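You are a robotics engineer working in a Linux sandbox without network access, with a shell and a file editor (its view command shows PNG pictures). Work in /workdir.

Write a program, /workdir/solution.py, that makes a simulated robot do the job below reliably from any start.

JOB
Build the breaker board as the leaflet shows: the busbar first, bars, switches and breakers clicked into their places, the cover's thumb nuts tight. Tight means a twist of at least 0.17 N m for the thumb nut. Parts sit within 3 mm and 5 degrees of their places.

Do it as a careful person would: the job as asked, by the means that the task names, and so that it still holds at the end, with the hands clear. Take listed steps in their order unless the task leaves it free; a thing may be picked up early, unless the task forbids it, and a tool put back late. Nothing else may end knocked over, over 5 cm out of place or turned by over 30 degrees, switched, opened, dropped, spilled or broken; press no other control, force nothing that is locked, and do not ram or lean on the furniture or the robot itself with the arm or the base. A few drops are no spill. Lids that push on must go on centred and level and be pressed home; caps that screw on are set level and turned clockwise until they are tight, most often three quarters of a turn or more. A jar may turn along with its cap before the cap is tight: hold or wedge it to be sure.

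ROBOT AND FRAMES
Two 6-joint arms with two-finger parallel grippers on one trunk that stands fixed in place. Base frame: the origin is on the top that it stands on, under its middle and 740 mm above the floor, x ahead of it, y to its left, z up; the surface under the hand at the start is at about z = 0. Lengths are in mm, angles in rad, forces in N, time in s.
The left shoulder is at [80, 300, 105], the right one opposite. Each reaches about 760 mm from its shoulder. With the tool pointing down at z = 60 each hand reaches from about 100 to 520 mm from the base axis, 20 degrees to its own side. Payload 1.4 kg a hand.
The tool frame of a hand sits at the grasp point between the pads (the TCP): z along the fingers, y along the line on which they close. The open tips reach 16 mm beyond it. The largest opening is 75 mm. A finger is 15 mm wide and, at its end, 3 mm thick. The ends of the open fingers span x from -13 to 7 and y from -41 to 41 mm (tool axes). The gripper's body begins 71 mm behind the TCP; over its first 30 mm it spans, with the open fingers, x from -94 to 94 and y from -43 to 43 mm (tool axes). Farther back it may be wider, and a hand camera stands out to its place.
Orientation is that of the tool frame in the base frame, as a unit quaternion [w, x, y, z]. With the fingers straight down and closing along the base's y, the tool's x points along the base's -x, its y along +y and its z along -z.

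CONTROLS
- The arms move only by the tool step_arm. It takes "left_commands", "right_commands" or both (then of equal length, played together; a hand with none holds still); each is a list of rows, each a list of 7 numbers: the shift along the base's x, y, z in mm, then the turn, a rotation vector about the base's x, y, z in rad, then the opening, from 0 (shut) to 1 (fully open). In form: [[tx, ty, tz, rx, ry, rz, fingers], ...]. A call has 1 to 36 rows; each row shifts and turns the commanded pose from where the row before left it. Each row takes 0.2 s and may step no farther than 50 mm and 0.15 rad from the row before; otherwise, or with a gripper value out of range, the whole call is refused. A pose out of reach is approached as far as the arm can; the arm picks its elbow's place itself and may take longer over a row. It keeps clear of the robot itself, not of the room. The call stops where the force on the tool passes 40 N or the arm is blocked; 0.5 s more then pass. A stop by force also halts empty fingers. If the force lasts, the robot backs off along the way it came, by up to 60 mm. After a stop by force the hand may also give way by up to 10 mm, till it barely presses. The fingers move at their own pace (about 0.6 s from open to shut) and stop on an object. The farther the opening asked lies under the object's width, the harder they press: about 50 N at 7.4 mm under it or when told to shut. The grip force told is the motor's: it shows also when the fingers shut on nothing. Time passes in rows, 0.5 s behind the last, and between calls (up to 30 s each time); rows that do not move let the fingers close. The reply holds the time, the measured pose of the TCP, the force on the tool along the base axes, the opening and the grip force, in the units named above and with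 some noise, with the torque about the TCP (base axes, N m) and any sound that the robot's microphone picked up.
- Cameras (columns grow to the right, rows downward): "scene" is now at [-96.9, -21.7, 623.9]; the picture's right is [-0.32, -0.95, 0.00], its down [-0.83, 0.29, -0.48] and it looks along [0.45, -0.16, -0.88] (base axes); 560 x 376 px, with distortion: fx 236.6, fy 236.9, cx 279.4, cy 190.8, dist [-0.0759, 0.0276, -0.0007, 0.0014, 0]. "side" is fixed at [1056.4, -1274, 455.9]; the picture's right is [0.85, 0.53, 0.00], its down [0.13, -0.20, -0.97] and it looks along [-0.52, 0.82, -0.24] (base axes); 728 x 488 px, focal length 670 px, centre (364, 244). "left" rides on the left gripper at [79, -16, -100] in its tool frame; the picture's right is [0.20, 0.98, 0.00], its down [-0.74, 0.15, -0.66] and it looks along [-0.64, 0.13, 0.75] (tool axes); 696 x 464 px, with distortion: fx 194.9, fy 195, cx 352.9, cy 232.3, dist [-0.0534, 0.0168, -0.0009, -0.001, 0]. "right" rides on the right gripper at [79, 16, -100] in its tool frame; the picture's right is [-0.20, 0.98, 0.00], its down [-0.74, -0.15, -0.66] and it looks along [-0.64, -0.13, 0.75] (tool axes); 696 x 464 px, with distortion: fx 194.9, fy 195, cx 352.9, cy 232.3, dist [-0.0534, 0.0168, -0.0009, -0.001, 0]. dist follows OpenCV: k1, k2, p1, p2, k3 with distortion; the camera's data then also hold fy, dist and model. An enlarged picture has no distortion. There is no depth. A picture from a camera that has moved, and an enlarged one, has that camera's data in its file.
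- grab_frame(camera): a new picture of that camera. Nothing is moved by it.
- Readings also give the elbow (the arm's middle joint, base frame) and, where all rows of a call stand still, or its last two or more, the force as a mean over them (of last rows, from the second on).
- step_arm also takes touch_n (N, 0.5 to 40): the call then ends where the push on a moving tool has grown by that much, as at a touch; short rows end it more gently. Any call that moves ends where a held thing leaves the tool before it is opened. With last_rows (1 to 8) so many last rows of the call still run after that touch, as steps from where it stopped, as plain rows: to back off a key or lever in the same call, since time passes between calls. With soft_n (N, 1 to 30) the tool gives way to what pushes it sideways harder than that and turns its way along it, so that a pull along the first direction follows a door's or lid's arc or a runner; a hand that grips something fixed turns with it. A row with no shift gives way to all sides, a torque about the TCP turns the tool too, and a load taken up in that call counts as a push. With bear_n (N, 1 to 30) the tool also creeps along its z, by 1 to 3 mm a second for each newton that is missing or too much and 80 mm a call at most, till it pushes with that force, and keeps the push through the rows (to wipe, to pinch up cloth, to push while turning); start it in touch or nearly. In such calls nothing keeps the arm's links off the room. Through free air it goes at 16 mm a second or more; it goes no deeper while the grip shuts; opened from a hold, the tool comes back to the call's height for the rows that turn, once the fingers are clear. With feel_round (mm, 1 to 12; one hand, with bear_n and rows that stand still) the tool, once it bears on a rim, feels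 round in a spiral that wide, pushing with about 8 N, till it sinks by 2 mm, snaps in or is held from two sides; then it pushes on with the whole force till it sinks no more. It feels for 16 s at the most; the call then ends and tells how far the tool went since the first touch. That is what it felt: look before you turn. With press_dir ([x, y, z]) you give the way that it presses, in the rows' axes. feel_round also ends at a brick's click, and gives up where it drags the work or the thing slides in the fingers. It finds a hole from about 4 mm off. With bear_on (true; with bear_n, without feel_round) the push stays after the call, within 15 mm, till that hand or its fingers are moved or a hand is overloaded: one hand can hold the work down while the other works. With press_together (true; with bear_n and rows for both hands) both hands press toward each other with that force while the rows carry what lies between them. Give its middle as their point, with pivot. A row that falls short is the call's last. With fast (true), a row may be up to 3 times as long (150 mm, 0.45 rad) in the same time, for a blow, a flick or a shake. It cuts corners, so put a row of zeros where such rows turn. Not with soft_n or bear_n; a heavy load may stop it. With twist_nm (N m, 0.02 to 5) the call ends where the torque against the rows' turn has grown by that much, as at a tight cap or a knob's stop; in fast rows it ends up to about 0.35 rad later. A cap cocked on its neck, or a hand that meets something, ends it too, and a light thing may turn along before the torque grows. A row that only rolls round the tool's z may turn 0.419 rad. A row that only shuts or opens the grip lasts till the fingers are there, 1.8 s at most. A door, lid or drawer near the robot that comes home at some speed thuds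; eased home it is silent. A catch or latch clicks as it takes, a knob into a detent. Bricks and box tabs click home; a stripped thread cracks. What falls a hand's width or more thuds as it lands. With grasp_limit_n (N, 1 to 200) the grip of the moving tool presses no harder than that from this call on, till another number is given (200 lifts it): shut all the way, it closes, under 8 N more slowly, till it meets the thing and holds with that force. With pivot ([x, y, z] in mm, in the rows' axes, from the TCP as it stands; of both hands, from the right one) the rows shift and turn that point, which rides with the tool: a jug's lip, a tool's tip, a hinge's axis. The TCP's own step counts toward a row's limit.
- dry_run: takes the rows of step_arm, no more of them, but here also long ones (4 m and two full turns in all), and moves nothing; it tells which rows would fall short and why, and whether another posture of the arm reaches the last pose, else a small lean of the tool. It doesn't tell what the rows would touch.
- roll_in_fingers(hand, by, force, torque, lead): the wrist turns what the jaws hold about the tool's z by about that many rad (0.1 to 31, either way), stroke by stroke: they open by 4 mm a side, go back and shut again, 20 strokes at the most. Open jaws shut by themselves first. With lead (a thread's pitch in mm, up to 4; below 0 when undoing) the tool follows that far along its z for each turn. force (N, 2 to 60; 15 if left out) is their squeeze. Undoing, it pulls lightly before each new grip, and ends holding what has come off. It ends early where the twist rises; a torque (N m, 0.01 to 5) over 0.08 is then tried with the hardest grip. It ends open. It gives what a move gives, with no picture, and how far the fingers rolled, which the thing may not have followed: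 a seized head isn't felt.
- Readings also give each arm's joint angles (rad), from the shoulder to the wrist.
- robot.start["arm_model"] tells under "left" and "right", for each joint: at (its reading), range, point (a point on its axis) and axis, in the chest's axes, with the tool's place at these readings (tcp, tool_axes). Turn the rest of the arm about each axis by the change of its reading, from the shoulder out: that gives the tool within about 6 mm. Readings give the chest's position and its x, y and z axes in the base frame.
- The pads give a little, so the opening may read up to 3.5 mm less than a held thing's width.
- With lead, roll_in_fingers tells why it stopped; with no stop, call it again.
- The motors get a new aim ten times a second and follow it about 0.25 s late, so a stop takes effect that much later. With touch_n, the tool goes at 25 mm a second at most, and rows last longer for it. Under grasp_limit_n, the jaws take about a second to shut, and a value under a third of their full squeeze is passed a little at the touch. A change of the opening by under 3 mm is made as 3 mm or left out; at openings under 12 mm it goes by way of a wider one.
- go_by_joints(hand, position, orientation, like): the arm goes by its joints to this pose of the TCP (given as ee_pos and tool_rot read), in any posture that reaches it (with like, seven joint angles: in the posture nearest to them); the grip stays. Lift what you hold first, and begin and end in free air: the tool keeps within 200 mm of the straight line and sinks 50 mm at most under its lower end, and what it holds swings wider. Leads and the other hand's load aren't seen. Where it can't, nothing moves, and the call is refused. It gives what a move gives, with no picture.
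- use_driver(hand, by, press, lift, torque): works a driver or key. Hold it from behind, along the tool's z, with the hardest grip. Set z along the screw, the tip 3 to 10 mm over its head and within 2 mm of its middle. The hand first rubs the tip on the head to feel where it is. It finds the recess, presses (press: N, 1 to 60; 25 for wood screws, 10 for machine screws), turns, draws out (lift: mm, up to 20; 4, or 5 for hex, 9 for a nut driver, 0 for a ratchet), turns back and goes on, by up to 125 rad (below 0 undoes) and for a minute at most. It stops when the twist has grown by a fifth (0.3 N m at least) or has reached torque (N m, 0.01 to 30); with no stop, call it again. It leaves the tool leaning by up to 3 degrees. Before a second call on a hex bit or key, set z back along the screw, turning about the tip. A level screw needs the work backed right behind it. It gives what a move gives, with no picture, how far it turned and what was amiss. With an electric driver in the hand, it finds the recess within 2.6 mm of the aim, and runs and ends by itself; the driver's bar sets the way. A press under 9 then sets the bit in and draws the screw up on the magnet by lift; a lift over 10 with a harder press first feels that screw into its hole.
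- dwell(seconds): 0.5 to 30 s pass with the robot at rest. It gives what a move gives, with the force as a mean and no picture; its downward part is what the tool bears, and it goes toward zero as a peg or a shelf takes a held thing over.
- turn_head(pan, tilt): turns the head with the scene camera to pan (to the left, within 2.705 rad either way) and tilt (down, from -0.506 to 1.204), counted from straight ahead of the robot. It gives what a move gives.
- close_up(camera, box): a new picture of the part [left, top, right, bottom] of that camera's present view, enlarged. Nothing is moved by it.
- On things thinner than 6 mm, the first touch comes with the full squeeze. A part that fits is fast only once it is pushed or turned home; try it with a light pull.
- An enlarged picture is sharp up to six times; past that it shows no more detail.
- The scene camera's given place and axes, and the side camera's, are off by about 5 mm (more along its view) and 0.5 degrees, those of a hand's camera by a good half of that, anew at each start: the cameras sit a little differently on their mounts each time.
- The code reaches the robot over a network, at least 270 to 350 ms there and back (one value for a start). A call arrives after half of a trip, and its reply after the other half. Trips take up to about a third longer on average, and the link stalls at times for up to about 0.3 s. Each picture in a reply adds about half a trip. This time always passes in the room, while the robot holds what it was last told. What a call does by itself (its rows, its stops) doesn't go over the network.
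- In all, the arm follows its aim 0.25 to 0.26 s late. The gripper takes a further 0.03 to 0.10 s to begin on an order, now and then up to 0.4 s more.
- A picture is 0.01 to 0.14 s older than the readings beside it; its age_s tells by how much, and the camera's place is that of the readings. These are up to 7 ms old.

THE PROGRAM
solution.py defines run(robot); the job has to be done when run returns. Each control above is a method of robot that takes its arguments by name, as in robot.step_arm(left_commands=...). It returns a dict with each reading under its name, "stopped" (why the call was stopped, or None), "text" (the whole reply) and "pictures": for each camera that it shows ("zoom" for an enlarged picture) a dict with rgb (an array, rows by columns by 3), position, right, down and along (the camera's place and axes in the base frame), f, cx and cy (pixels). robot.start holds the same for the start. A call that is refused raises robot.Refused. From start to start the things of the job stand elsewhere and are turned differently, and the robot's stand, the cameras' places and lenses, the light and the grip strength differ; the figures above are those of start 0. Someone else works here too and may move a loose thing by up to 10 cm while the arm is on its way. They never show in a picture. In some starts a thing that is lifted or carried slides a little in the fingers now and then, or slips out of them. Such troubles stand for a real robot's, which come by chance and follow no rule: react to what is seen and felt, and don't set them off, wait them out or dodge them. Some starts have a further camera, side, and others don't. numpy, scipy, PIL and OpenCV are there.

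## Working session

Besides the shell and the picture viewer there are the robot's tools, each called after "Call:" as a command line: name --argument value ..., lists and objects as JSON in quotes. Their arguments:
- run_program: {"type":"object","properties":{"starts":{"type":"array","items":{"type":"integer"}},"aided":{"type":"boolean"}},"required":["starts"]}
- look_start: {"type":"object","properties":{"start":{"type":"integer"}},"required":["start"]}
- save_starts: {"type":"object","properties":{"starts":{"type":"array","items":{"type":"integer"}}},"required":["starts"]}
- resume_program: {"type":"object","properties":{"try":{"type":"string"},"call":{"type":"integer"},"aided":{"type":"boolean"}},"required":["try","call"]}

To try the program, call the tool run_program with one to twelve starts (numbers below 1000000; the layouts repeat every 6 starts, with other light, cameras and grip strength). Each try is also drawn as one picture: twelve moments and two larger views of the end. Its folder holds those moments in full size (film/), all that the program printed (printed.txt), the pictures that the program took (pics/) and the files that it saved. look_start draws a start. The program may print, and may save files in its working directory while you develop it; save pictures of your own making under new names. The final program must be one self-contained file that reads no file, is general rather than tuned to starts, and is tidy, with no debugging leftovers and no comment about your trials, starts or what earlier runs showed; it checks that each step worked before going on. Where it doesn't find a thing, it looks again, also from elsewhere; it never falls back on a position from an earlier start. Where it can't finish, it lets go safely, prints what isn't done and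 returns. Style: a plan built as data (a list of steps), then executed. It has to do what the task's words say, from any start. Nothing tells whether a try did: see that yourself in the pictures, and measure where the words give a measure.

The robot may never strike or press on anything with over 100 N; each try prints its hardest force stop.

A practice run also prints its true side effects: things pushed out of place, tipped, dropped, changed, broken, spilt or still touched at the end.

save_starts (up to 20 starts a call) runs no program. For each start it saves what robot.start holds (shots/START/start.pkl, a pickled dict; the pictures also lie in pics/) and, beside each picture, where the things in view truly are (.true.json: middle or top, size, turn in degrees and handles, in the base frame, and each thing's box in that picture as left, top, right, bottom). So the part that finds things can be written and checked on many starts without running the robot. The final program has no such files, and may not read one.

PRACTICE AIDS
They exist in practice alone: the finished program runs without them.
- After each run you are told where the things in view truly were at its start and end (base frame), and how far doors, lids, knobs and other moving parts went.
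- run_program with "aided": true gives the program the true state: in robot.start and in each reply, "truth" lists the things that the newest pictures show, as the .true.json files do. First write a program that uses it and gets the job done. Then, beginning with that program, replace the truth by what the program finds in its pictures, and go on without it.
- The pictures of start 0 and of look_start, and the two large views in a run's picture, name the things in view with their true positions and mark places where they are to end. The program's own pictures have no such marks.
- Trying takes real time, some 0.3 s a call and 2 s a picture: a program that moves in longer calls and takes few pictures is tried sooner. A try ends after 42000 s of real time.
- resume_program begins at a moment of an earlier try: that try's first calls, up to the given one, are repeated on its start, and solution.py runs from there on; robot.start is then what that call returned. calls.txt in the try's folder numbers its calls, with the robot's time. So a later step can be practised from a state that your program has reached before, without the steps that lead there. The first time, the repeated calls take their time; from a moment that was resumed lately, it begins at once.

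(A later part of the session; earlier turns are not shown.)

```bash
cd /workdir && cat src/e_arm.py src/f_world.py
```

```text
# ---------------------------------------------------------------- arms

FRICTION = vec(7, 23, 19, 16, 17, 17) / 1000       # how far each joint trails its command, rad
STIFFNESS = vec(80, 85, 72, 10, 10, 10) * 1000     # N mm / rad
FULL_OPENING = 75.0


class Trouble(Exception):
    """A step cannot be done this way."""


def tool_reading(reply, side):
    w, x, y, z = reply[side + '_tool_rot']
    return pose(Rotation.from_quat([x, y, z, w]).as_matrix(), reply[side + '_ee_pos'])


def zoom_on(robot, camera, view, points, most):
    """An enlarged picture of the part of a view that holds these points."""
    pixels = view.project(points)
    size = vec(view.width, view.height)
    half = size / 2 * min(1.0, max(1 / most, (np.ptp(pixels, axis=0) / size).max()))
    middle = np.clip((pixels.min(0) + pixels.max(0)) / 2, half, size - half)
    frame = [float(v) for v in (*np.maximum(middle - half, 0), *np.minimum(middle + half, size))]
    zoom = View(robot.close_up(camera=camera, box=frame)['pictures']['zoom'])
    zoom.T = view.T @ inv(view.told) @ zoom.told
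    return zoom


def panorama(robot, camera, T=None):
    """All that a camera sees, put together from nine enlarged pictures."""
    frame = View(robot.grab_frame(camera=camera)['pictures'][camera])
    tiles = []
    for i, j in sorted(itertools.product(range(3), repeat=2), key=lambda ij: abs(ij[0] - 1) + abs(ij[1] - 1)):
        part = (0.32 * vec(i, j, i, j) + (0, 0, 0.36, 0.36)) * ([frame.width, frame.height] * 2)
        tiles.append(robot.close_up(camera=camera, box=[float(v) for v in part.round(1)])['pictures']['zoom'])
    view = stitched(tiles)
    if T is not None:
        view.T = T @ inv(frame.told) @ view.told
    return view


class Arm:
    """One arm. It learns from its camera how its readings err, and leads its joints through their friction."""

    def __init__(self, robot, side):
        self.robot, self.side = robot, side
        self.chain = Chain(robot.start['arm_model'][side], vec(*robot.start['chest position']))
        self.mount = inv(tool_reading(robot.start, side)) @ View(robot.start['pictures'][side]).told
        self.errors = np.zeros(15)                  # six joints, the base's shift, the tool's shift and turn
        self.spread = np.diag(np.r_[[0.015, 0.015, 0.015, 0.04, 0.04, 0.04], [8, 8, 2], np.zeros(6)] ** 2)
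        self.lag = np.zeros(6)                      # command less reading, joint by joint
        self.grip = FULL_OPENING
        self.held, self.grasp, self.width_held = None, None, 0.0
        self.heard = ''
        self.q = None
        self.read(robot.start)
        self.forget(1.0)
        self.home = self.q.copy()

    def read(self, reply):
        coarse = vec(*reply[self.side + '_joint angles'])[Chain.USED]
        T, J = self.chain.jacobian(coarse)
        fine = J[:3] * 0.0003 ** 2
        miss = vec(*reply[self.side + '_ee_pos']) - T[:3, 3]
        q = coarse + fine.T @ np.linalg.solve(fine @ J[:3].T + 0.1 ** 2 * np.eye(3), miss)
        if self.q is not None:
            self.forget(np.abs(q - self.q).max())
        self.q, self.stopped = q, reply.get('stopped')
        self.force = vec(*reply.get(self.side + '_mean force', reply[self.side + '_wrist_force']))
        self.torque = vec(*reply[self.side + '_torque'])
        self.opening = reply[self.side + '_width']
        if self.held:
            self.held.T = self.tool() @ self.held.in_hand

    def forget(self, turned):
        """What was learned about the tool's local error fades as the joints turn."""
        keep = math.exp(-turned / 0.6 - 0.01)
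        fade = np.r_[np.ones(9), np.full(6, keep)]
        self.errors *= fade
        self.spread *= np.outer(fade, fade)
        self.spread[9:, 9:] += (1 - keep ** 2) * doubt(1.5, 0.5)

    def tool(self, q=None):
        """Where the tool truly is."""
        T = self.chain.forward((self.q if q is None else q) + self.errors[:6])
        return moved(T, self.errors[6:9] + self.errors[9:12], self.errors[12:])

    def angles(self, T, near=None):
        """The readings at which the tool truly has the pose T."""
        bare = moved(T, -self.errors[6:9] - self.errors[9:12], -self.errors[12:])
        q = self.chain.inverse(bare, None if near is None else near + self.errors[:6])
        return None if q is None else q - self.errors[:6]

    def influence(self, point):
        """How the errors shift and turn a point that rides with the tool."""
        T, J = self.chain.jacobian(self.q + self.errors[:6])
        carry = np.eye(6)
        carry[:3, 3:] = -skew(point - T[:3, 3])
        return carry @ np.hstack([J, np.eye(6)[:, :3], np.eye(6)])

    def hold(self, thing, grasp):
        self.held, self.grasp, self.width_held = thing, grasp, self.opening
        thing.in_hand = inv(self.tool()) @ thing.T

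    def bodies(self):
        T = self.tool()
        return [(fingers_shape(round(self.opening)), T), (palm_shape(self.side), T)]

    def skeleton(self, q):
        """Points along the links, from the shoulder to the fingers."""
        T, points, _ = self.chain.links(q)
        joints = np.vstack([points[1:5], T[:3, 3]])
        return np.linspace(joints[:-1], joints[1:], 7).reshape(-1, 3)

    def room(self, T, near=None):
        """How far from their limits the joints are at a pose of the tool; below 0 where it is out of reach."""
        return self.chain.room(self.angles(T, near))

    def inward(self, T):
        return unit((self.chain.points[0] - T[:3, 3]) * (1, 1, 0))

    def lifted(self, T, height):
        """The pose so much higher; at the edge of its reach the hand comes inward as well."""
        poses = [moved(T, height * (UP + share * self.inward(T))) for share in (0, 0.5, 1, 1.5)]
        return next((P for P in poses if self.room(P) > 0.02), poses[-1])

    def snap(self, *regions, most=4):
        """A picture from the hand, and an enlarged one of each set of points."""
        view = View(self.robot.grab_frame(camera=self.side)['pictures'][self.side], self.tool() @ self.mount)
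        return [view] + [zoom_on(self.robot, self.side, view, points, most) for points in regions]

    def play(self, aims, grips=None, rest=1, free=True, **options):
        """Commands these joint angles one after the other."""
        before, aim = self.q, self.q + self.lag
        grips = [self.grip] * len(aims) if grips is None else grips
        rows, T = [], self.chain.forward(aim)
        for aim, self.grip in zip(aims, grips):
            goal = self.chain.forward(aim)
            d, w = gap(T, goal)
            count = int(max(np.linalg.norm(d) / 48, np.linalg.norm(w) / 0.145)) + 1
            rows += [[*map(float, d / count), *map(float, w / count), self.grip / FULL_OPENING]] * count
            T = goal
        rows += [[0.0] * 6 + [self.grip / FULL_OPENING]] * rest
        for first in range(0, len(rows), 36):
            reply = self.robot.step_arm(**{self.side + '_commands': rows[first:first + 36]}, **options)
            self.read(reply)
            self.heard += str(reply.get('heard', ''))
            if self.stopped:
                self.lag = np.zeros(6)
            if self.held and self.opening < self.width_held - 3:
                self.held = None
                raise Trouble('a part has slipped out of the fingers')
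            if self.stopped:
                return
        self.lag = aim - self.q
        if free:
            slid = np.clip((self.q - before) / 0.01, -1, 1) * (self.lag * (self.q - before) > 0)
            self.lag = np.clip(self.lag + 0.5 * np.abs(slid) * (np.sign(slid) * FRICTION - self.lag),
                               -1.2 * FRICTION, 1.2 * FRICTION)

    def deflection(self, force, at=None):
        """How far the commands must lead the joints for the tool to push with this force."""
        T, J = self.chain.jacobian(self.q)
        arm = np.zeros(3) if at is None else at - self.tool()[:3, 3]
        return J.T @ np.r_[force, np.cross(arm, force)] / STIFFNESS

    def lead(self, route):
        """Commands for a route of joint angles, each ahead of its joint by the friction."""
        lag, last, aims = np.clip(self.lag, -FRICTION, FRICTION), self.q.copy(), []
        for q in route:
            moving = np.abs(q - last) > 0.002
            lag = np.where(moving, 0.9 * FRICTION * np.sign(q - last), lag)
            last = np.where(moving, q, last)
            aims.append(last + lag)
        return aims

    def line(self, goal, step):
        """The joint angles along a straight line from the tool to the goal."""
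        here, q, route = self.tool(), self.q, []
        d, w = gap(here, goal)
        count = int(max(np.linalg.norm(d), 300 * np.linalg.norm(w)) / step) + 1
        for k in range(count):
            q = self.angles(between(here, goal, (k + 1) / count), q)
            if self.chain.room(q) < 0:
                raise Trouble('out of reach')
            route.append(q)
        return route

    def slide(self, goal, step=12, **options):
        self.play(self.lead(self.line(goal, step)), **options)

    def squeeze(self, opening, **options):
        self.play([self.q + self.lag], [min(opening, FULL_OPENING)], rest=2, **options)

    def tipped(self, q, rise):
        """The angles q with the shoulder alone turned so that the tool rises by so many mm."""
        rate = self.chain.jacobian(q)[1][2, 1]
        return q + np.eye(6)[1] * rise / rate

    def dip(self, depth, push=4.0):
        """Lowers the tool by the shoulder alone, which keeps its line best, till it is down or is pushed back."""
        goal = self.tool()[2, 3] - depth
        for _ in range(4):
            step, lag = self.tipped(self.q, goal - self.tool()[2, 3]) - self.q, 0.2 * self.lag
            lag[1] = max(FRICTION[1], self.lag[1] * np.sign(step[1])) * np.sign(step[1])
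            rows = int(self.tool()[2, 3] - goal) // 2 + 1
            self.play([self.q + lag + step * (k + 1) / rows for k in range(rows)], rest=2, free=False)
            if self.tool()[2, 3] < goal + 1 or self.force[2] > push or self.stopped:
                break

    def press(self, force, at=None):
        self.play([self.q + self.deflection(-force * UP, at)], rest=2, free=False)

    def relax(self):
        self.play(np.linspace(self.q + self.lag, self.q, 7)[1:], rest=2)

    def latched(self):
        """Whether a click has been heard, and no sound of a catch letting go since."""
        return self.heard.rfind('snap') > self.heard.rfind('pop')

    def line_up(self, goal, weights, above):
        """Settles so far above a goal that a dip will take the tool through it."""
        q = self.angles(goal, self.q)
        if self.chain.room(q) < 0:
            raise Trouble('out of reach')
        hover = self.tool(self.tipped(q, above))
        d, w = gap(self.tool(), hover)
        if np.linalg.norm(d) > 4 or np.linalg.norm(w) > 0.03:
            self.slide(hover, 6)
        swing = self.chain.jacobian(q)[1][:, 1]
        level = np.eye(6) - np.outer(swing / swing[2], np.eye(6)[2])
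        return self.settle(hover, np.vstack([weights @ level, np.eye(6)[2] / (0.7 * above)]))

    def settle(self, goal, weights, tries=10):
        """Nudges as few joints as it takes till the weighted miss from the goal is small; tells whether it is."""
        for _ in range(tries):
            miss = weights @ np.concatenate(gap(self.tool(), goal))
            if np.linalg.norm(miss) < 1:
                return True
            J = weights @ self.chain.jacobian(self.q + self.errors[:6])[1]
            options = []
            for chosen in itertools.product((0, 1), repeat=6):
                A = J * chosen
                step = np.linalg.solve(A.T @ A + 100 * np.eye(6), A.T @ miss)
                scatter = 0.0015 ** 2 * (A * A).sum()
                options.append((((miss - A @ step) ** 2).sum() + scatter, chosen, step))
            _, chosen, step = min(options[1:], key=lambda option: option[0])
            way = np.sign(step)
            ahead = np.maximum(self.lag * way, 0.8 * FRICTION)
            self.play([self.q + np.where(chosen, step + way * ahead, 0.2 * self.lag)])
        return np.linalg.norm(weights @ np.concatenate(gap(self.tool(), goal))) < 1


def tolerance(tool, frame, shifts, turns):
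    """Weights for a miss of the tool, from what a frame that rides with it may be off: mm and degrees, own axes."""
    carry = np.eye(6)
    carry[:3, 3:] = -skew(frame[:3, 3] - tool[:3, 3])
    own = np.kron(np.eye(2), frame[:3, :3].T)
    return np.diag(1 / np.r_[np.ones(3) * shifts, np.radians(np.ones(3) * turns)]) @ own @ carry


# ---------------------------------------------------------------- what stands where

WORK_AREA = ((-50, -650), (900, 350))
TABLE_SAMPLES = table_grid((100, -500), (600, 200), 10).reshape(-1, 3)
HEAD_POSES = [(-0.3, 1.05), (-0.7, 0.95), (0.2, 1.1)]
MAP_CELL = 10


class Thing:
    """A rigid thing, where it is thought to be, and how surely."""

    def __init__(self, kind, T, shifts, turns):
        self.kind, self.shape = kind, kind.shape
        self.in_hand, self.shifted = None, False
        self.rest_at(T, shifts, turns)

    def rest_at(self, T, shifts, turns):
        """It rests at this pose, give or take so many mm and degrees along the table."""
        self.T, self.cov = T, doubt((shifts, shifts, min(shifts, 0.3)), (min(turns, 0.2), min(turns, 0.2), turns))

    def corners(self, margin=0.0):
        spans = zip(self.shape.low - margin, self.shape.high + margin)
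        return apply(self.T, list(itertools.product(*spans)))

    def regions(self, margin):
        """What to enlarge to see it well: all of a small thing, both ends of a long one."""
        if self.shape.high[0] < 50:
            return [self.corners(margin)]
        spans = list(zip(self.shape.low - margin, self.shape.high + margin))[1:]
        return [apply(self.T, list(itertools.product((end - 25, end + 25), *spans))) for end in (-75, 75)]


def levelled(T):
    return flat_pose(*T[:2, 3], yaw_of(T))


class World:
    """The things on the table and the two arms."""

    def __init__(self, robot, wanted):
        self.robot = robot
        self.arms = [Arm(robot, side) for side in ('right', 'left')]
        self.arms[0].home[0] -= 1.1 * self.arms[0].chain.axes[0][2]
        self.stand = stand_shape()
        self.wanted = collections.Counter(wanted)   # the loose things by kind
        self.board, self.fixed, self.loose = None, [], []
        self.elbow_room = None
        self.mishaps = []                           # the sides and tool poses of moves that went wrong

    def bodies(self, *leave_out):
        return [(self.stand, np.eye(4))] + [(t.shape, t.T) for t in self.fixed + self.loose if t not in leave_out]

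    def hiding(self, *things):
        """All that may stand between a camera and these things."""
        return self.bodies(*things) + [body for arm in self.arms for body in arm.bodies()]

    def missing(self):
        return self.wanted - collections.Counter(t.kind.name for t in self.loose)

    def build_in(self, thing, place, merge):
        """A part has reached its place on the board; a merged one becomes part of the board's shape."""
        self.loose.remove(thing)
        self.wanted[thing.kind.name] -= 1
        if merge:
            self.board.shape = Shape(self.board.shape.solids + [s.shifted(place) for s in thing.shape.solids], 3.0)
        else:
            thing.rest_at(self.board.T @ shift(*place), 0.5, 0.3)
            self.fixed.append(thing)

    # ---- looking over the table

    def head_view(self, pan, tilt):
        self.robot.turn_head(pan=pan, tilt=tilt)
        view = panorama(self.robot, 'scene')
        view.even_out(TABLE_SAMPLES)
        return view

    def find_fixed(self, view):
        """The leaflet and the board. The board's pose as the head sees it defines the frame of all else."""
        for name in ('leaflet', 'board'):
            if not any(t.kind.name == name for t in self.fixed):
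                fits = spot(view, KINDS[name], WORK_AREA, self.hiding())
                log('find', name, [round(f.score, 2) for f in fits])  #DBG
                if fits and fits[0].score > KINDS[name].least:
                    self.fixed.append(Thing(KINDS[name], levelled(fits[0].T), 0.02, 0.01))
        self.board = next((t for t in self.fixed if t.kind.name == 'board'), None)

    def find_loose(self, view):
        for name, kind in KINDS.items():
            while self.missing()[name]:
                fits = spot(view, kind, WORK_AREA, self.hiding())
                log('find', name, [(round(f.score, 2), f.T[:2, 3].round().tolist(), round(np.degrees(yaw_of(f.T)))) for f in fits[:3]])  #DBG
                if not fits or fits[0].score < kind.least:
                    break
                self.loose.append(Thing(kind, levelled(fits[0].T), 4, 1.5))

    def map_table(self, view):
        """Notes how far each place is from the table's edges and from things that are no part of the job."""
        places = table_grid(*WORK_AREA, MAP_CELL)
        rays = places.reshape(-1, 3) - view.T[:3, 3]
        owner = cast(self.bodies(), view.T[:3, 3], rays / np.linalg.norm(rays, axis=1, keepdims=True))[3]
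        known = cv2.dilate((owner >= 0).reshape(places.shape[:2]).astype(np.uint8), np.ones((3, 3)))
        pixels = view.project(places)
        bare = (tint_gap(view.sample(pixels), vec(*TABLE)) < 0.13 ** 2) & view.inside(pixels)
        free = np.pad(cv2.medianBlur((bare | known).astype(np.uint8), 3), 1)
        self.elbow_room = MAP_CELL * cv2.distanceTransform(free, cv2.DIST_L2, 3)[1:-1, 1:-1]

    def survey(self):
        """Finds everything anew; what stays missing is sought with the head turned elsewhere."""
        self.loose = []
        for head in HEAD_POSES:
            view = self.head_view(*head)
            self.find_fixed(view)
            self.find_loose(view)
            if self.elbow_room is None:
                self.map_table(view)
            if self.board and not self.missing():
                return

    # ---- measuring with the hands' cameras

    def find_mount(self, arm):
        """Measures where the hand's camera sits, by the open fingers in its picture."""
        fingers, T = fingers_shape(arm.opening, 1.0), arm.tool()
        views = arm.snap(apply(T, [(0, -40, 20), (0, 40, 20), (0, 0, -35)]), most=3.5)
        cov = doubt(3.5, 0.05) + doubt(0, 0.25, views[0].T[:3, 3] - T[:3, 3])
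        starts = [T] + search(views[0], fingers, [T], cov, 16)
        rough = [fit_pose(views[:1], fingers, T, cov, start=S, reaches=(12, 8, 5, 3)) for S in starts]
        fit = best_first(fit_pose(views[1:], fingers, T, cov, start=f.T, reaches=(8, 5, 3)) for f in rough)[0]
        if fit.score > 0.3:
            arm.mount = inv(fit.T) @ views[0].T
        log('mount', arm.side, round(fit.score, 2), arm.mount[:3, 3])  #DBG
        return fit.score > 0.3

    def match(self, views, thing, cov, guesses=()):
        """Fits a thing near its expected pose; where that is unsure, several matches are weighed."""
        others, eye = self.hiding(thing), views[0].T[:3, 3]
        far = np.linalg.norm(apply(thing.T, thing.shape.middle) - eye)
        blur = math.sqrt(np.trace(cov[:3, :3])) * views[0].focal[0] / far
        starts = [thing.T, *guesses]
        if blur > 3:
            starts += search(views[0], thing.shape, starts, cov, min(40, int(2.5 * blur)), others)
        reaches = (10, 6, 3) if blur > 3 else (5, 3)
        fits = best_first(fit_pose(views[:1], thing.shape, thing.T, cov, others, S, reaches, 500) for S in starts)
        if fits and blur > 3 and thing.kind.period:
            starts = [fits[0].T @ shift(k * thing.kind.period, 0, 0) for k in (-2, -1, 1, 2)]
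            fits += best_first(fit_pose(views[:1], thing.shape, thing.T, cov, others, S, (5, 3), 500) for S in starts)
            fits.sort(key=lambda f: -f.score * presence(views[0], thing.shape, f.T, others))
        if fits and len(views) > 1:
            fits = best_first([fit_pose(views, thing.shape, thing.T, cov, others, fits[0].T, (7, 4, 3))])
        log('   match', thing.kind.name, [(round(f.score, 2), f.count) for f in fits[:1]], fits and d6(thing.T, fits[0].T))  #DBG
        return fits[0] if fits and fits[0].score > 0.2 else None

    def sight(self, arm, views, thing):
        """Finds a resting thing in the hand's pictures, and corrects both its pose and the arm's errors."""
        H = arm.influence(thing.T[:3, 3])
        prior = H @ arm.spread @ H.T + thing.cov
        fit = self.match(views, thing, prior)
        if fit is None:
            return None
        loose, sharp = np.linalg.inv(prior), np.linalg.inv(fit.cov)
        temper = np.linalg.inv(np.eye(6) + (sharp - loose) @ doubt(0.12, 0.08))
        after = np.linalg.inv(loose + temper @ (sharp - loose))
        offset = after @ temper @ sharp @ np.concatenate(gap(thing.T, fit.T))
        if offset @ loose @ offset > 60 and thing in self.loose:
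            log('   surprise', round(offset @ loose @ offset))  #DBG
            return None
        gain = arm.spread @ H.T @ loose
        arm.errors -= gain @ offset
        arm.spread -= gain @ (prior - after) @ gain.T
        own = thing.cov @ loose @ offset
        thing.T = moved(thing.T, own[:3], own[3:])
        if arm.held:
            arm.held.T = arm.tool() @ arm.held.in_hand
        for view in views:
            view.T = arm.tool() @ arm.mount
        return fit

    def sight_held(self, arm, views, slip, guesses=()):
        """Measures how the held thing sits between the fingers; it may have slid by about 2 * slip mm."""
        thing, T = arm.held, arm.tool()
        axes = np.kron(np.eye(2), T[:3, :3])
        pivot = T[:3, :3].T @ (apply(T, (0, 0, 10)) - thing.T[:3, 3])
        cov = axes @ doubt((2 * slip, 0.7, 2 * slip), (1.0, 3 * slip, 1.0), pivot) @ axes.T
        fit = self.match(views, thing, cov, guesses)
        if fit:
            thing.T, thing.in_hand = fit.T, inv(T) @ fit.T
        return fit
```

```bash
cd /workdir && cat src/g_plan.py src/h_hand.py
```

```text
# ---------------------------------------------------------------- finding grasps, free places and ways

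APPROACH = 45.0
JAW_PLAY = 16.0


def nearness(shape, T, bodies, enough):
    """The distance from a posed shape to the bodies and to the table, up to 'enough'."""
    for other, at in bodies:
        enough = separation(shape, T, other, at, enough)
    return enough


def height_of(shape, T):
    return apply(T, shape.skin)[:, 2].min()


def shortfall(value, least, ample):
    """A cost that grows from 0 to 4 as a margin shrinks from ample to the least that will do."""
    return math.inf if value < least else 4 * max(0.0, (ample - value) / (ample - least))


def posture_cost(world, arm, q, tool):
    """How near a posture comes to the other arm at rest, and to poses at which something has gone wrong."""
    other = next(a for a in world.arms if a is not arm)
    apart = np.linalg.norm(arm.skeleton(q)[:, None] - other.skeleton(other.home), axis=2).min()
    misses = [gap(tool, T) for side, T in world.mishaps if side == arm.side]
    return shortfall(apart, 165, 200) + sum(3 for d, w in misses if np.linalg.norm(d) < 30 and np.linalg.norm(w) < 0.3)


def pick_cost(world, arm, thing, T, grasp):
    """How awkward it is to take the thing, or to leave it, at the pose T with this grasp."""
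    tool = T @ grasp.T
    q = arm.angles(tool)
    cost = shortfall(arm.chain.room(q), 0.03, 0.15)
    if cost == math.inf:
        return cost
    back = tool @ shift(0, 0, -APPROACH)
    cost += shortfall(min(arm.room(back, q), arm.room(arm.lifted(tool, 25), q)), 0.02, 0.06)
    cost += posture_cost(world, arm, q, tool)
    if cost == math.inf:
        return cost
    others, palm = world.bodies(thing), palm_shape(arm.side)
    fingers = fingers_shape(round(grasp.width + JAW_PLAY))
    for at in (tool, back):
        cost += shortfall(nearness(fingers, at, others, 8), 2.5, 8)
        cost += shortfall(nearness(palm, at, others + [(thing.shape, T)], min(20, height_of(palm, at))), 6, 20)
    return cost


def seat_cost(world, arm, thing, tool, width, rise):
    """How awkward it is to work at this pose of the tool, and to come down to it from so far above."""
    q, above = arm.angles(tool), moved(tool, rise * UP)
    cost = shortfall(arm.chain.room(q), 0.06, 0.25)
    if cost < math.inf:
        cost += shortfall(arm.room(above, q), 0.02, 0.1)
    if cost < math.inf:
        others = world.bodies(thing)
        cost += shortfall(nearness(palm_shape(arm.side), tool, others, 18), 6, 18)
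        cost += shortfall(nearness(fingers_shape(round(width + 8)), tool, others, 0.5), 0, 0.5)
    return cost


Option = collections.namedtuple('Option', 'cost arm grasp start end')


def cheapest(options):
    return min((o for o in options if o.cost < math.inf), key=lambda o: o.cost, default=None)


def fittings(world, thing, seat, rise):
    """The arms and grasps with which a thing can be put into its place, the best first."""
    found = []
    for arm, grasp in itertools.product(world.arms, thing.kind.fitting):
        ends = [seat @ twin for twin in thing.kind.twins]
        found.append(cheapest(Option(grasp.cost + seat_cost(world, arm, thing, end @ grasp.T, grasp.width, rise),
                                     arm, grasp, None, end) for end in ends))
    return sorted(filter(None, found), key=lambda o: o.cost)


def taking(world, thing, T, option):
    """The option with the best of the thing's like poses at T to start from."""
    return cheapest(option._replace(cost=option.cost + pick_cost(world, option.arm, thing, T @ twin, option.grasp),
                                    start=T @ twin) for twin in thing.kind.twins)


def direct_move(world, thing, options):
    best = None
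    for option in options:
        if best is None or option.cost < best.cost:
            best = cheapest(filter(None, [best, taking(world, thing, thing.T, option)]))
    return best


def free_places(world, thing, near):
    """Points of the table with room for the thing, by their distance from a point."""
    places = table_grid(*WORK_AREA, MAP_CELL)[::3, ::3]
    size = np.linalg.norm(thing.shape.high[:2])
    places = places[world.elbow_room[::3, ::3] > size + 10]
    room = np.min([shape.distance(apply(inv(T), places + 8 * UP)) for shape, T in world.bodies(thing)], axis=0)
    places = places[room > thing.shape.high[:2].min() + 30]
    return places[np.argsort(np.linalg.norm(places - near, axis=1))]


def setting_down(world, thing, holds, then=None):
    """The best hold and free place to put a thing down; 'then' is the option by which it is to be taken again."""
    best, tried = None, 0
    shoulder = (then or holds[0]).arm.chain.points[0]
    for place in free_places(world, thing, thing.T[:3, 3] * (1, 1, 0)):
        out = place - shoulder
        if not 190 < np.linalg.norm(out[:2]) < 480:
            continue
        for swing in (0, -0.5, 0.5, -1.0, 1.0, -1.5, 1.5):
            end = flat_pose(*place[:2], math.atan2(out[1], out[0]) + swing)
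            cost = shortfall(nearness(thing.shape, end, world.bodies(thing), 40), 18, 40) + tried / 10
            if cost < math.inf and then:
                cost += 2 * pick_cost(world, then.arm, thing, end, then.grasp)
            for hold in holds:
                if cost + hold.cost < (best.cost if best else math.inf):
                    total = cost + hold.cost + pick_cost(world, hold.arm, thing, end, hold.grasp)
                    best = cheapest(filter(None, [best, hold._replace(cost=total, end=end)]))
        tried += 1
        if best and best.cost < holds[0].cost + tried / 10:
            break
    return best


def shifting_move(world, thing, then):
    """A move that brings the thing to where the option 'then' can take it."""
    holds = []
    for grasp in thing.kind.moving:
        if len(holds) >= 6 and grasp.cost > holds[5].cost:
            break
        holds += filter(None, [taking(world, thing, thing.T, Option(grasp.cost, arm, grasp, None, None))
                               for arm in world.arms])
        holds.sort(key=lambda o: o.cost)
    return setting_down(world, thing, holds[:6], then) if holds else None


def clearance(world, arm, q, enough=30.0):
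    """How near the hand at the angles q, and its load, come to anything."""
    T = arm.tool(q)
    moving = [(fingers_shape(round(arm.grip if arm.held is None else arm.opening)), T), (palm_shape(arm.side), T)]
    if arm.held:
        moving.append((arm.held.shape, T @ arm.held.in_hand))
    others = world.bodies(arm.held) + [body for a in world.arms if a is not arm for body in a.bodies()]
    for shape, at in moving:
        enough = nearness(shape, at, others, min(enough, height_of(shape, at)))
    return enough


def way_up(arm, q, height):
    """The joint angles on the way straight up to a height; the tool leans outward where it must."""
    T = arm.tool(q)
    route, lean = [q], 0.0
    count = math.ceil((height - T[2, 3]) / 20)
    for k in range(count):
        while True:
            goal = moved(T, UP * (height - T[2, 3]) * (k + 1) / count, np.cross(UP, arm.inward(T)) * lean)
            q = arm.angles(goal, route[-1])
            if arm.chain.room(q) > 0.02:
                break
            lean += 0.035
            if lean > 1.0:
                return None
        route.append(q)
    return route


def way_to(world, arm, end):
    """Up, across and down to the joint angles 'end', along the lowest way that keeps clear of everything."""
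    margins = [min(22, clearance(world, arm, q)) for q in (arm.q, end)]
    lowest, ways = min(arm.tool()[2, 3], arm.tool(end)[2, 3]), []
    for height in (0, 70, 95, 120, 145, 170, 200, 230, 260, 300):
        if 0 < height < lowest + 8:
            continue
        up, down = way_up(arm, arm.q, height), way_up(arm, end, height)
        if not (up and down):
            continue
        count = int(np.abs((down[-1] - up[-1]) / (0.05, 0.05, 0.07, 0.1, 0.1, 0.1)).max()) + 1
        across = list(np.linspace(up[-1], down[-1], count + 1))
        needs = [(q, min(22, margins[0] + 3 * k, margins[1] + 3 * (count - k))) for k, q in enumerate(across)]
        needs += [(q, margin - 2) for route, margin in zip((up, down), margins) for q in route[1:-1]]
        spare = min(clearance(world, arm, q, need + 1) - need for q, need in needs)
        ways.append((spare, up[1:-1] + across + down[-2::-1]))
        if spare > -1:
            break
    spare, route = max(ways, key=lambda way: way[0], default=(-math.inf, None))
    log('   travel', arm.side, arm.tool(end)[:3, 3].round(), 'height', height, 'spare', round(spare, 1), 'margins', np.round(margins))  #DBG
    if spare < -12:
        raise Trouble('there is no free way')
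    return route


def travel(world, arm, end):
    if arm.chain.room(end) < 0:
        raise Trouble('it is out of reach')
    arm.play(arm.lead(way_to(world, arm, end)))
    if arm.stopped or np.abs(arm.q - end).max() > 0.06:
        raise Trouble('the arm was stopped on its way')


# ---------------------------------------------------------------- taking things and putting them down

def park(world, arm):
    if np.abs(arm.q - arm.home).max() > 0.1:
        travel(world, arm, arm.home)


def go(world, arm, tool):
    """Brings one hand to a pose, with the other one out of its way."""
    for other in world.arms:
        if other is not arm:
            park(world, other)
    travel(world, arm, arm.angles(tool))


def sight_neighbours(world, arm, view, point, *leave_out):
    for other in world.loose:
        if other not in leave_out and other.shape.distance(apply(inv(other.T), [point]))[0] < 70:
            world.sight(arm, [view], other)


def inspect(world, arm, thing):
    views = arm.snap(*thing.regions(12))
    if not world.sight(arm, views, thing):
        raise Trouble(f'the {thing.kind.name} is not where it was')
    return views


def pick(world, thing, option):
    arm, grasp = option.arm, option.grasp
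    thing.T = option.start
    tool = lambda back: thing.T @ grasp.T @ shift(0, 0, -back)
    arm.grip = min(FULL_OPENING, grasp.width + JAW_PLAY)
    go(world, arm, tool(APPROACH))
    views = inspect(world, arm, thing)
    if thing.kind.folds == 1 and way_round(views[0], thing.shape, thing.T, world.hiding(thing)) < -0.15:
        thing.T = thing.T @ turn(0, 0, math.pi)
        raise Trouble(f'the {thing.kind.name} stands the other way round')
    sight_neighbours(world, arm, views[0], apply(tool(0), (0, 0, FINGERTIP)), thing)
    arm.slide(tool(22))
    inspect(world, arm, thing)
    arm.slide(tool(0), 6)
    arm.settle(tool(0), tolerance(tool(0), tool(0), (1.5, 1, 1.2), (1.5, 2, 1.5)), 8)
    log('  at grasp', d6(tool(0), arm.tool()), arm.force)  #DBG
    arm.squeeze(0)
    if not -3.5 < arm.opening - grasp.width < 3:
        raise Trouble(f'the fingers missed the {thing.kind.name}')
    arm.hold(thing, grasp)
    arm.slide(arm.lifted(arm.tool(), 25), 8)
    aligned = thing.T @ turn(grasp.lean, 0, 0)
    if not world.sight_held(arm, arm.snap(*thing.regions(8)), 1.5, [aligned] if grasp.lean else ()):
        raise Trouble(f'the {thing.kind.name} does not sit well in the fingers')
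    log('  in hand', d6(inv(grasp.T), thing.in_hand), arm.opening)  #DBG


def let_go(arm, play):
    """Opens the fingers by so much and draws them off the thing."""
    arm.held = None
    arm.squeeze(arm.opening + play)
    back = arm.tool() @ shift(0, 0, -25)
    arm.slide(back if arm.room(back, arm.q) > 0.01 else arm.lifted(arm.tool(), 25), 8)


def put_down(world, arm, place):
    thing = arm.held
    tool = lambda height: moved(place, height * UP) @ inv(thing.in_hand)
    go(world, arm, arm.lifted(tool(0), 22))
    views = arm.snap(*thing.regions(8))
    world.sight_held(arm, views, 1.5)
    sight_neighbours(world, arm, views[0], place[:3, 3], thing)
    arm.slide(tool(4), 6)
    arm.dip(7, 2.5)
    log('  put down', d6(place, thing.T), arm.force)  #DBG
    thing.rest_at(levelled(thing.T), 3, 2)
    arm.relax()
    let_go(arm, JAW_PLAY)
    inspect(world, arm, thing)
    thing.rest_at(levelled(thing.T), 4, 1.5)


# ---------------------------------------------------------------- putting parts into their places

TRIAL_OFFSETS = [(0, 0), (0, 0), (0, 0.8), (0, -0.8), (0.8, 0), (-0.8, 0)]


def look(world, arm, slip=0.4):
    """Measures the board and the held part in the same pictures."""
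    views = arm.snap(*arm.held.regions(14))
    if not world.sight(arm, views, world.board):
        raise Trouble('the board is not seen from the hand')
    if not (world.sight_held(arm, views, slip) or world.sight_held(arm, views, 4)):
        raise Trouble('the part is not seen in the fingers')


def height_over(seat, thing):
    """How far the higher end of a part is above its seat."""
    return apply(inv(seat) @ thing.T, [(a * thing.shape.high[0], 0, 0) for a in (-1, 1)])[:, 2].max()


def lower_in(world, arm, seat, gates, offset):
    """Takes the held part down through each tight spot, lining it up just above; tells whether it got through."""
    thing = arm.held
    turns = (1.2, min(1.5, 50 / thing.shape.high[0]), min(0.5, 30 / thing.shape.high[0]))
    for gate, bottom in zip(gates, [g + 3 for g in gates[1:]] + [-2]):
        through = lambda: height_over(seat, thing) < gate - min(1.5, gate / 8)
        if through():
            continue
        entry = seat @ shift(*offset, gate)
        for again in (True, False):
            tool = entry @ inv(thing.in_hand)
            lined = arm.line_up(tool, tolerance(tool, entry, (0.4, 0.4, 9), turns), 4)
            log('  lined', lined, d6(seat, thing.T))  #DBG
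            if again:
                look(world, arm)
        arm.dip(height_over(seat, thing) - bottom)
        look(world, arm)
        log('  dipped', d6(seat, thing.T), arm.force)  #DBG
        if not through():
            return False
    return True


def press(arm, most):
    """Pushes the held part down harder and harder; tells whether it clicked."""
    for force in range(10, most + 1, 5):
        if arm.latched() or arm.stopped:
            break
        arm.press(force)
        log('  press', force, arm.force, arm.torque)  #DBG
    arm.relax()
    return arm.latched()


def lay(world, arm, seat, attempt):
    press(arm, 30)
    return True


def click(world, arm, seat, attempt):
    return press(arm, 40 if attempt == 0 else 55)


def rest(world, arm, seat, attempt):
    press(arm, 10)
    return True


def screw(world, arm, seat, attempt):
    raise SystemExit


def install(world, arm, step, seat):
    thing = arm.held
    over = lambda aside, height: seat @ shift(aside, 0, height) @ inv(thing.in_hand)
    go(world, arm, over(2 * step.aside, step.rise))
    look(world, arm, 1.5)
    arm.slide(over(step.aside, step.gates[0] + 7), 6)
    arm.heard = ''
    for attempt, (x, y) in enumerate(TRIAL_OFFSETS):
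        look(world, arm)
        if lower_in(world, arm, seat, step.gates, (x + step.aside / 15, y)) and step.fasten(world, arm, seat, attempt):
            thing.T, thing.cov = seat, doubt(1.2, 0.5)
            let_go(arm, 7)
            return
        arm.slide(moved(arm.tool(), 5 * UP))
    raise Trouble(f'the {thing.kind.name} does not go in')


def check_seat(world, arm, thing, seat):
    views = arm.snap(*thing.regions(14))
    if not (world.sight(arm, views, world.board) and world.sight(arm, views, thing)):
        raise Trouble(f'the {thing.kind.name} is not seen in its place')
    d, w = gap(seat, thing.T)
    log('  seated', thing.kind.name, d6(seat, thing.T))  #DBG
    if np.linalg.norm(d) > 3 or np.linalg.norm(w) > math.radians(5):
        raise Trouble(f'the {thing.kind.name} does not sit in its place')
```

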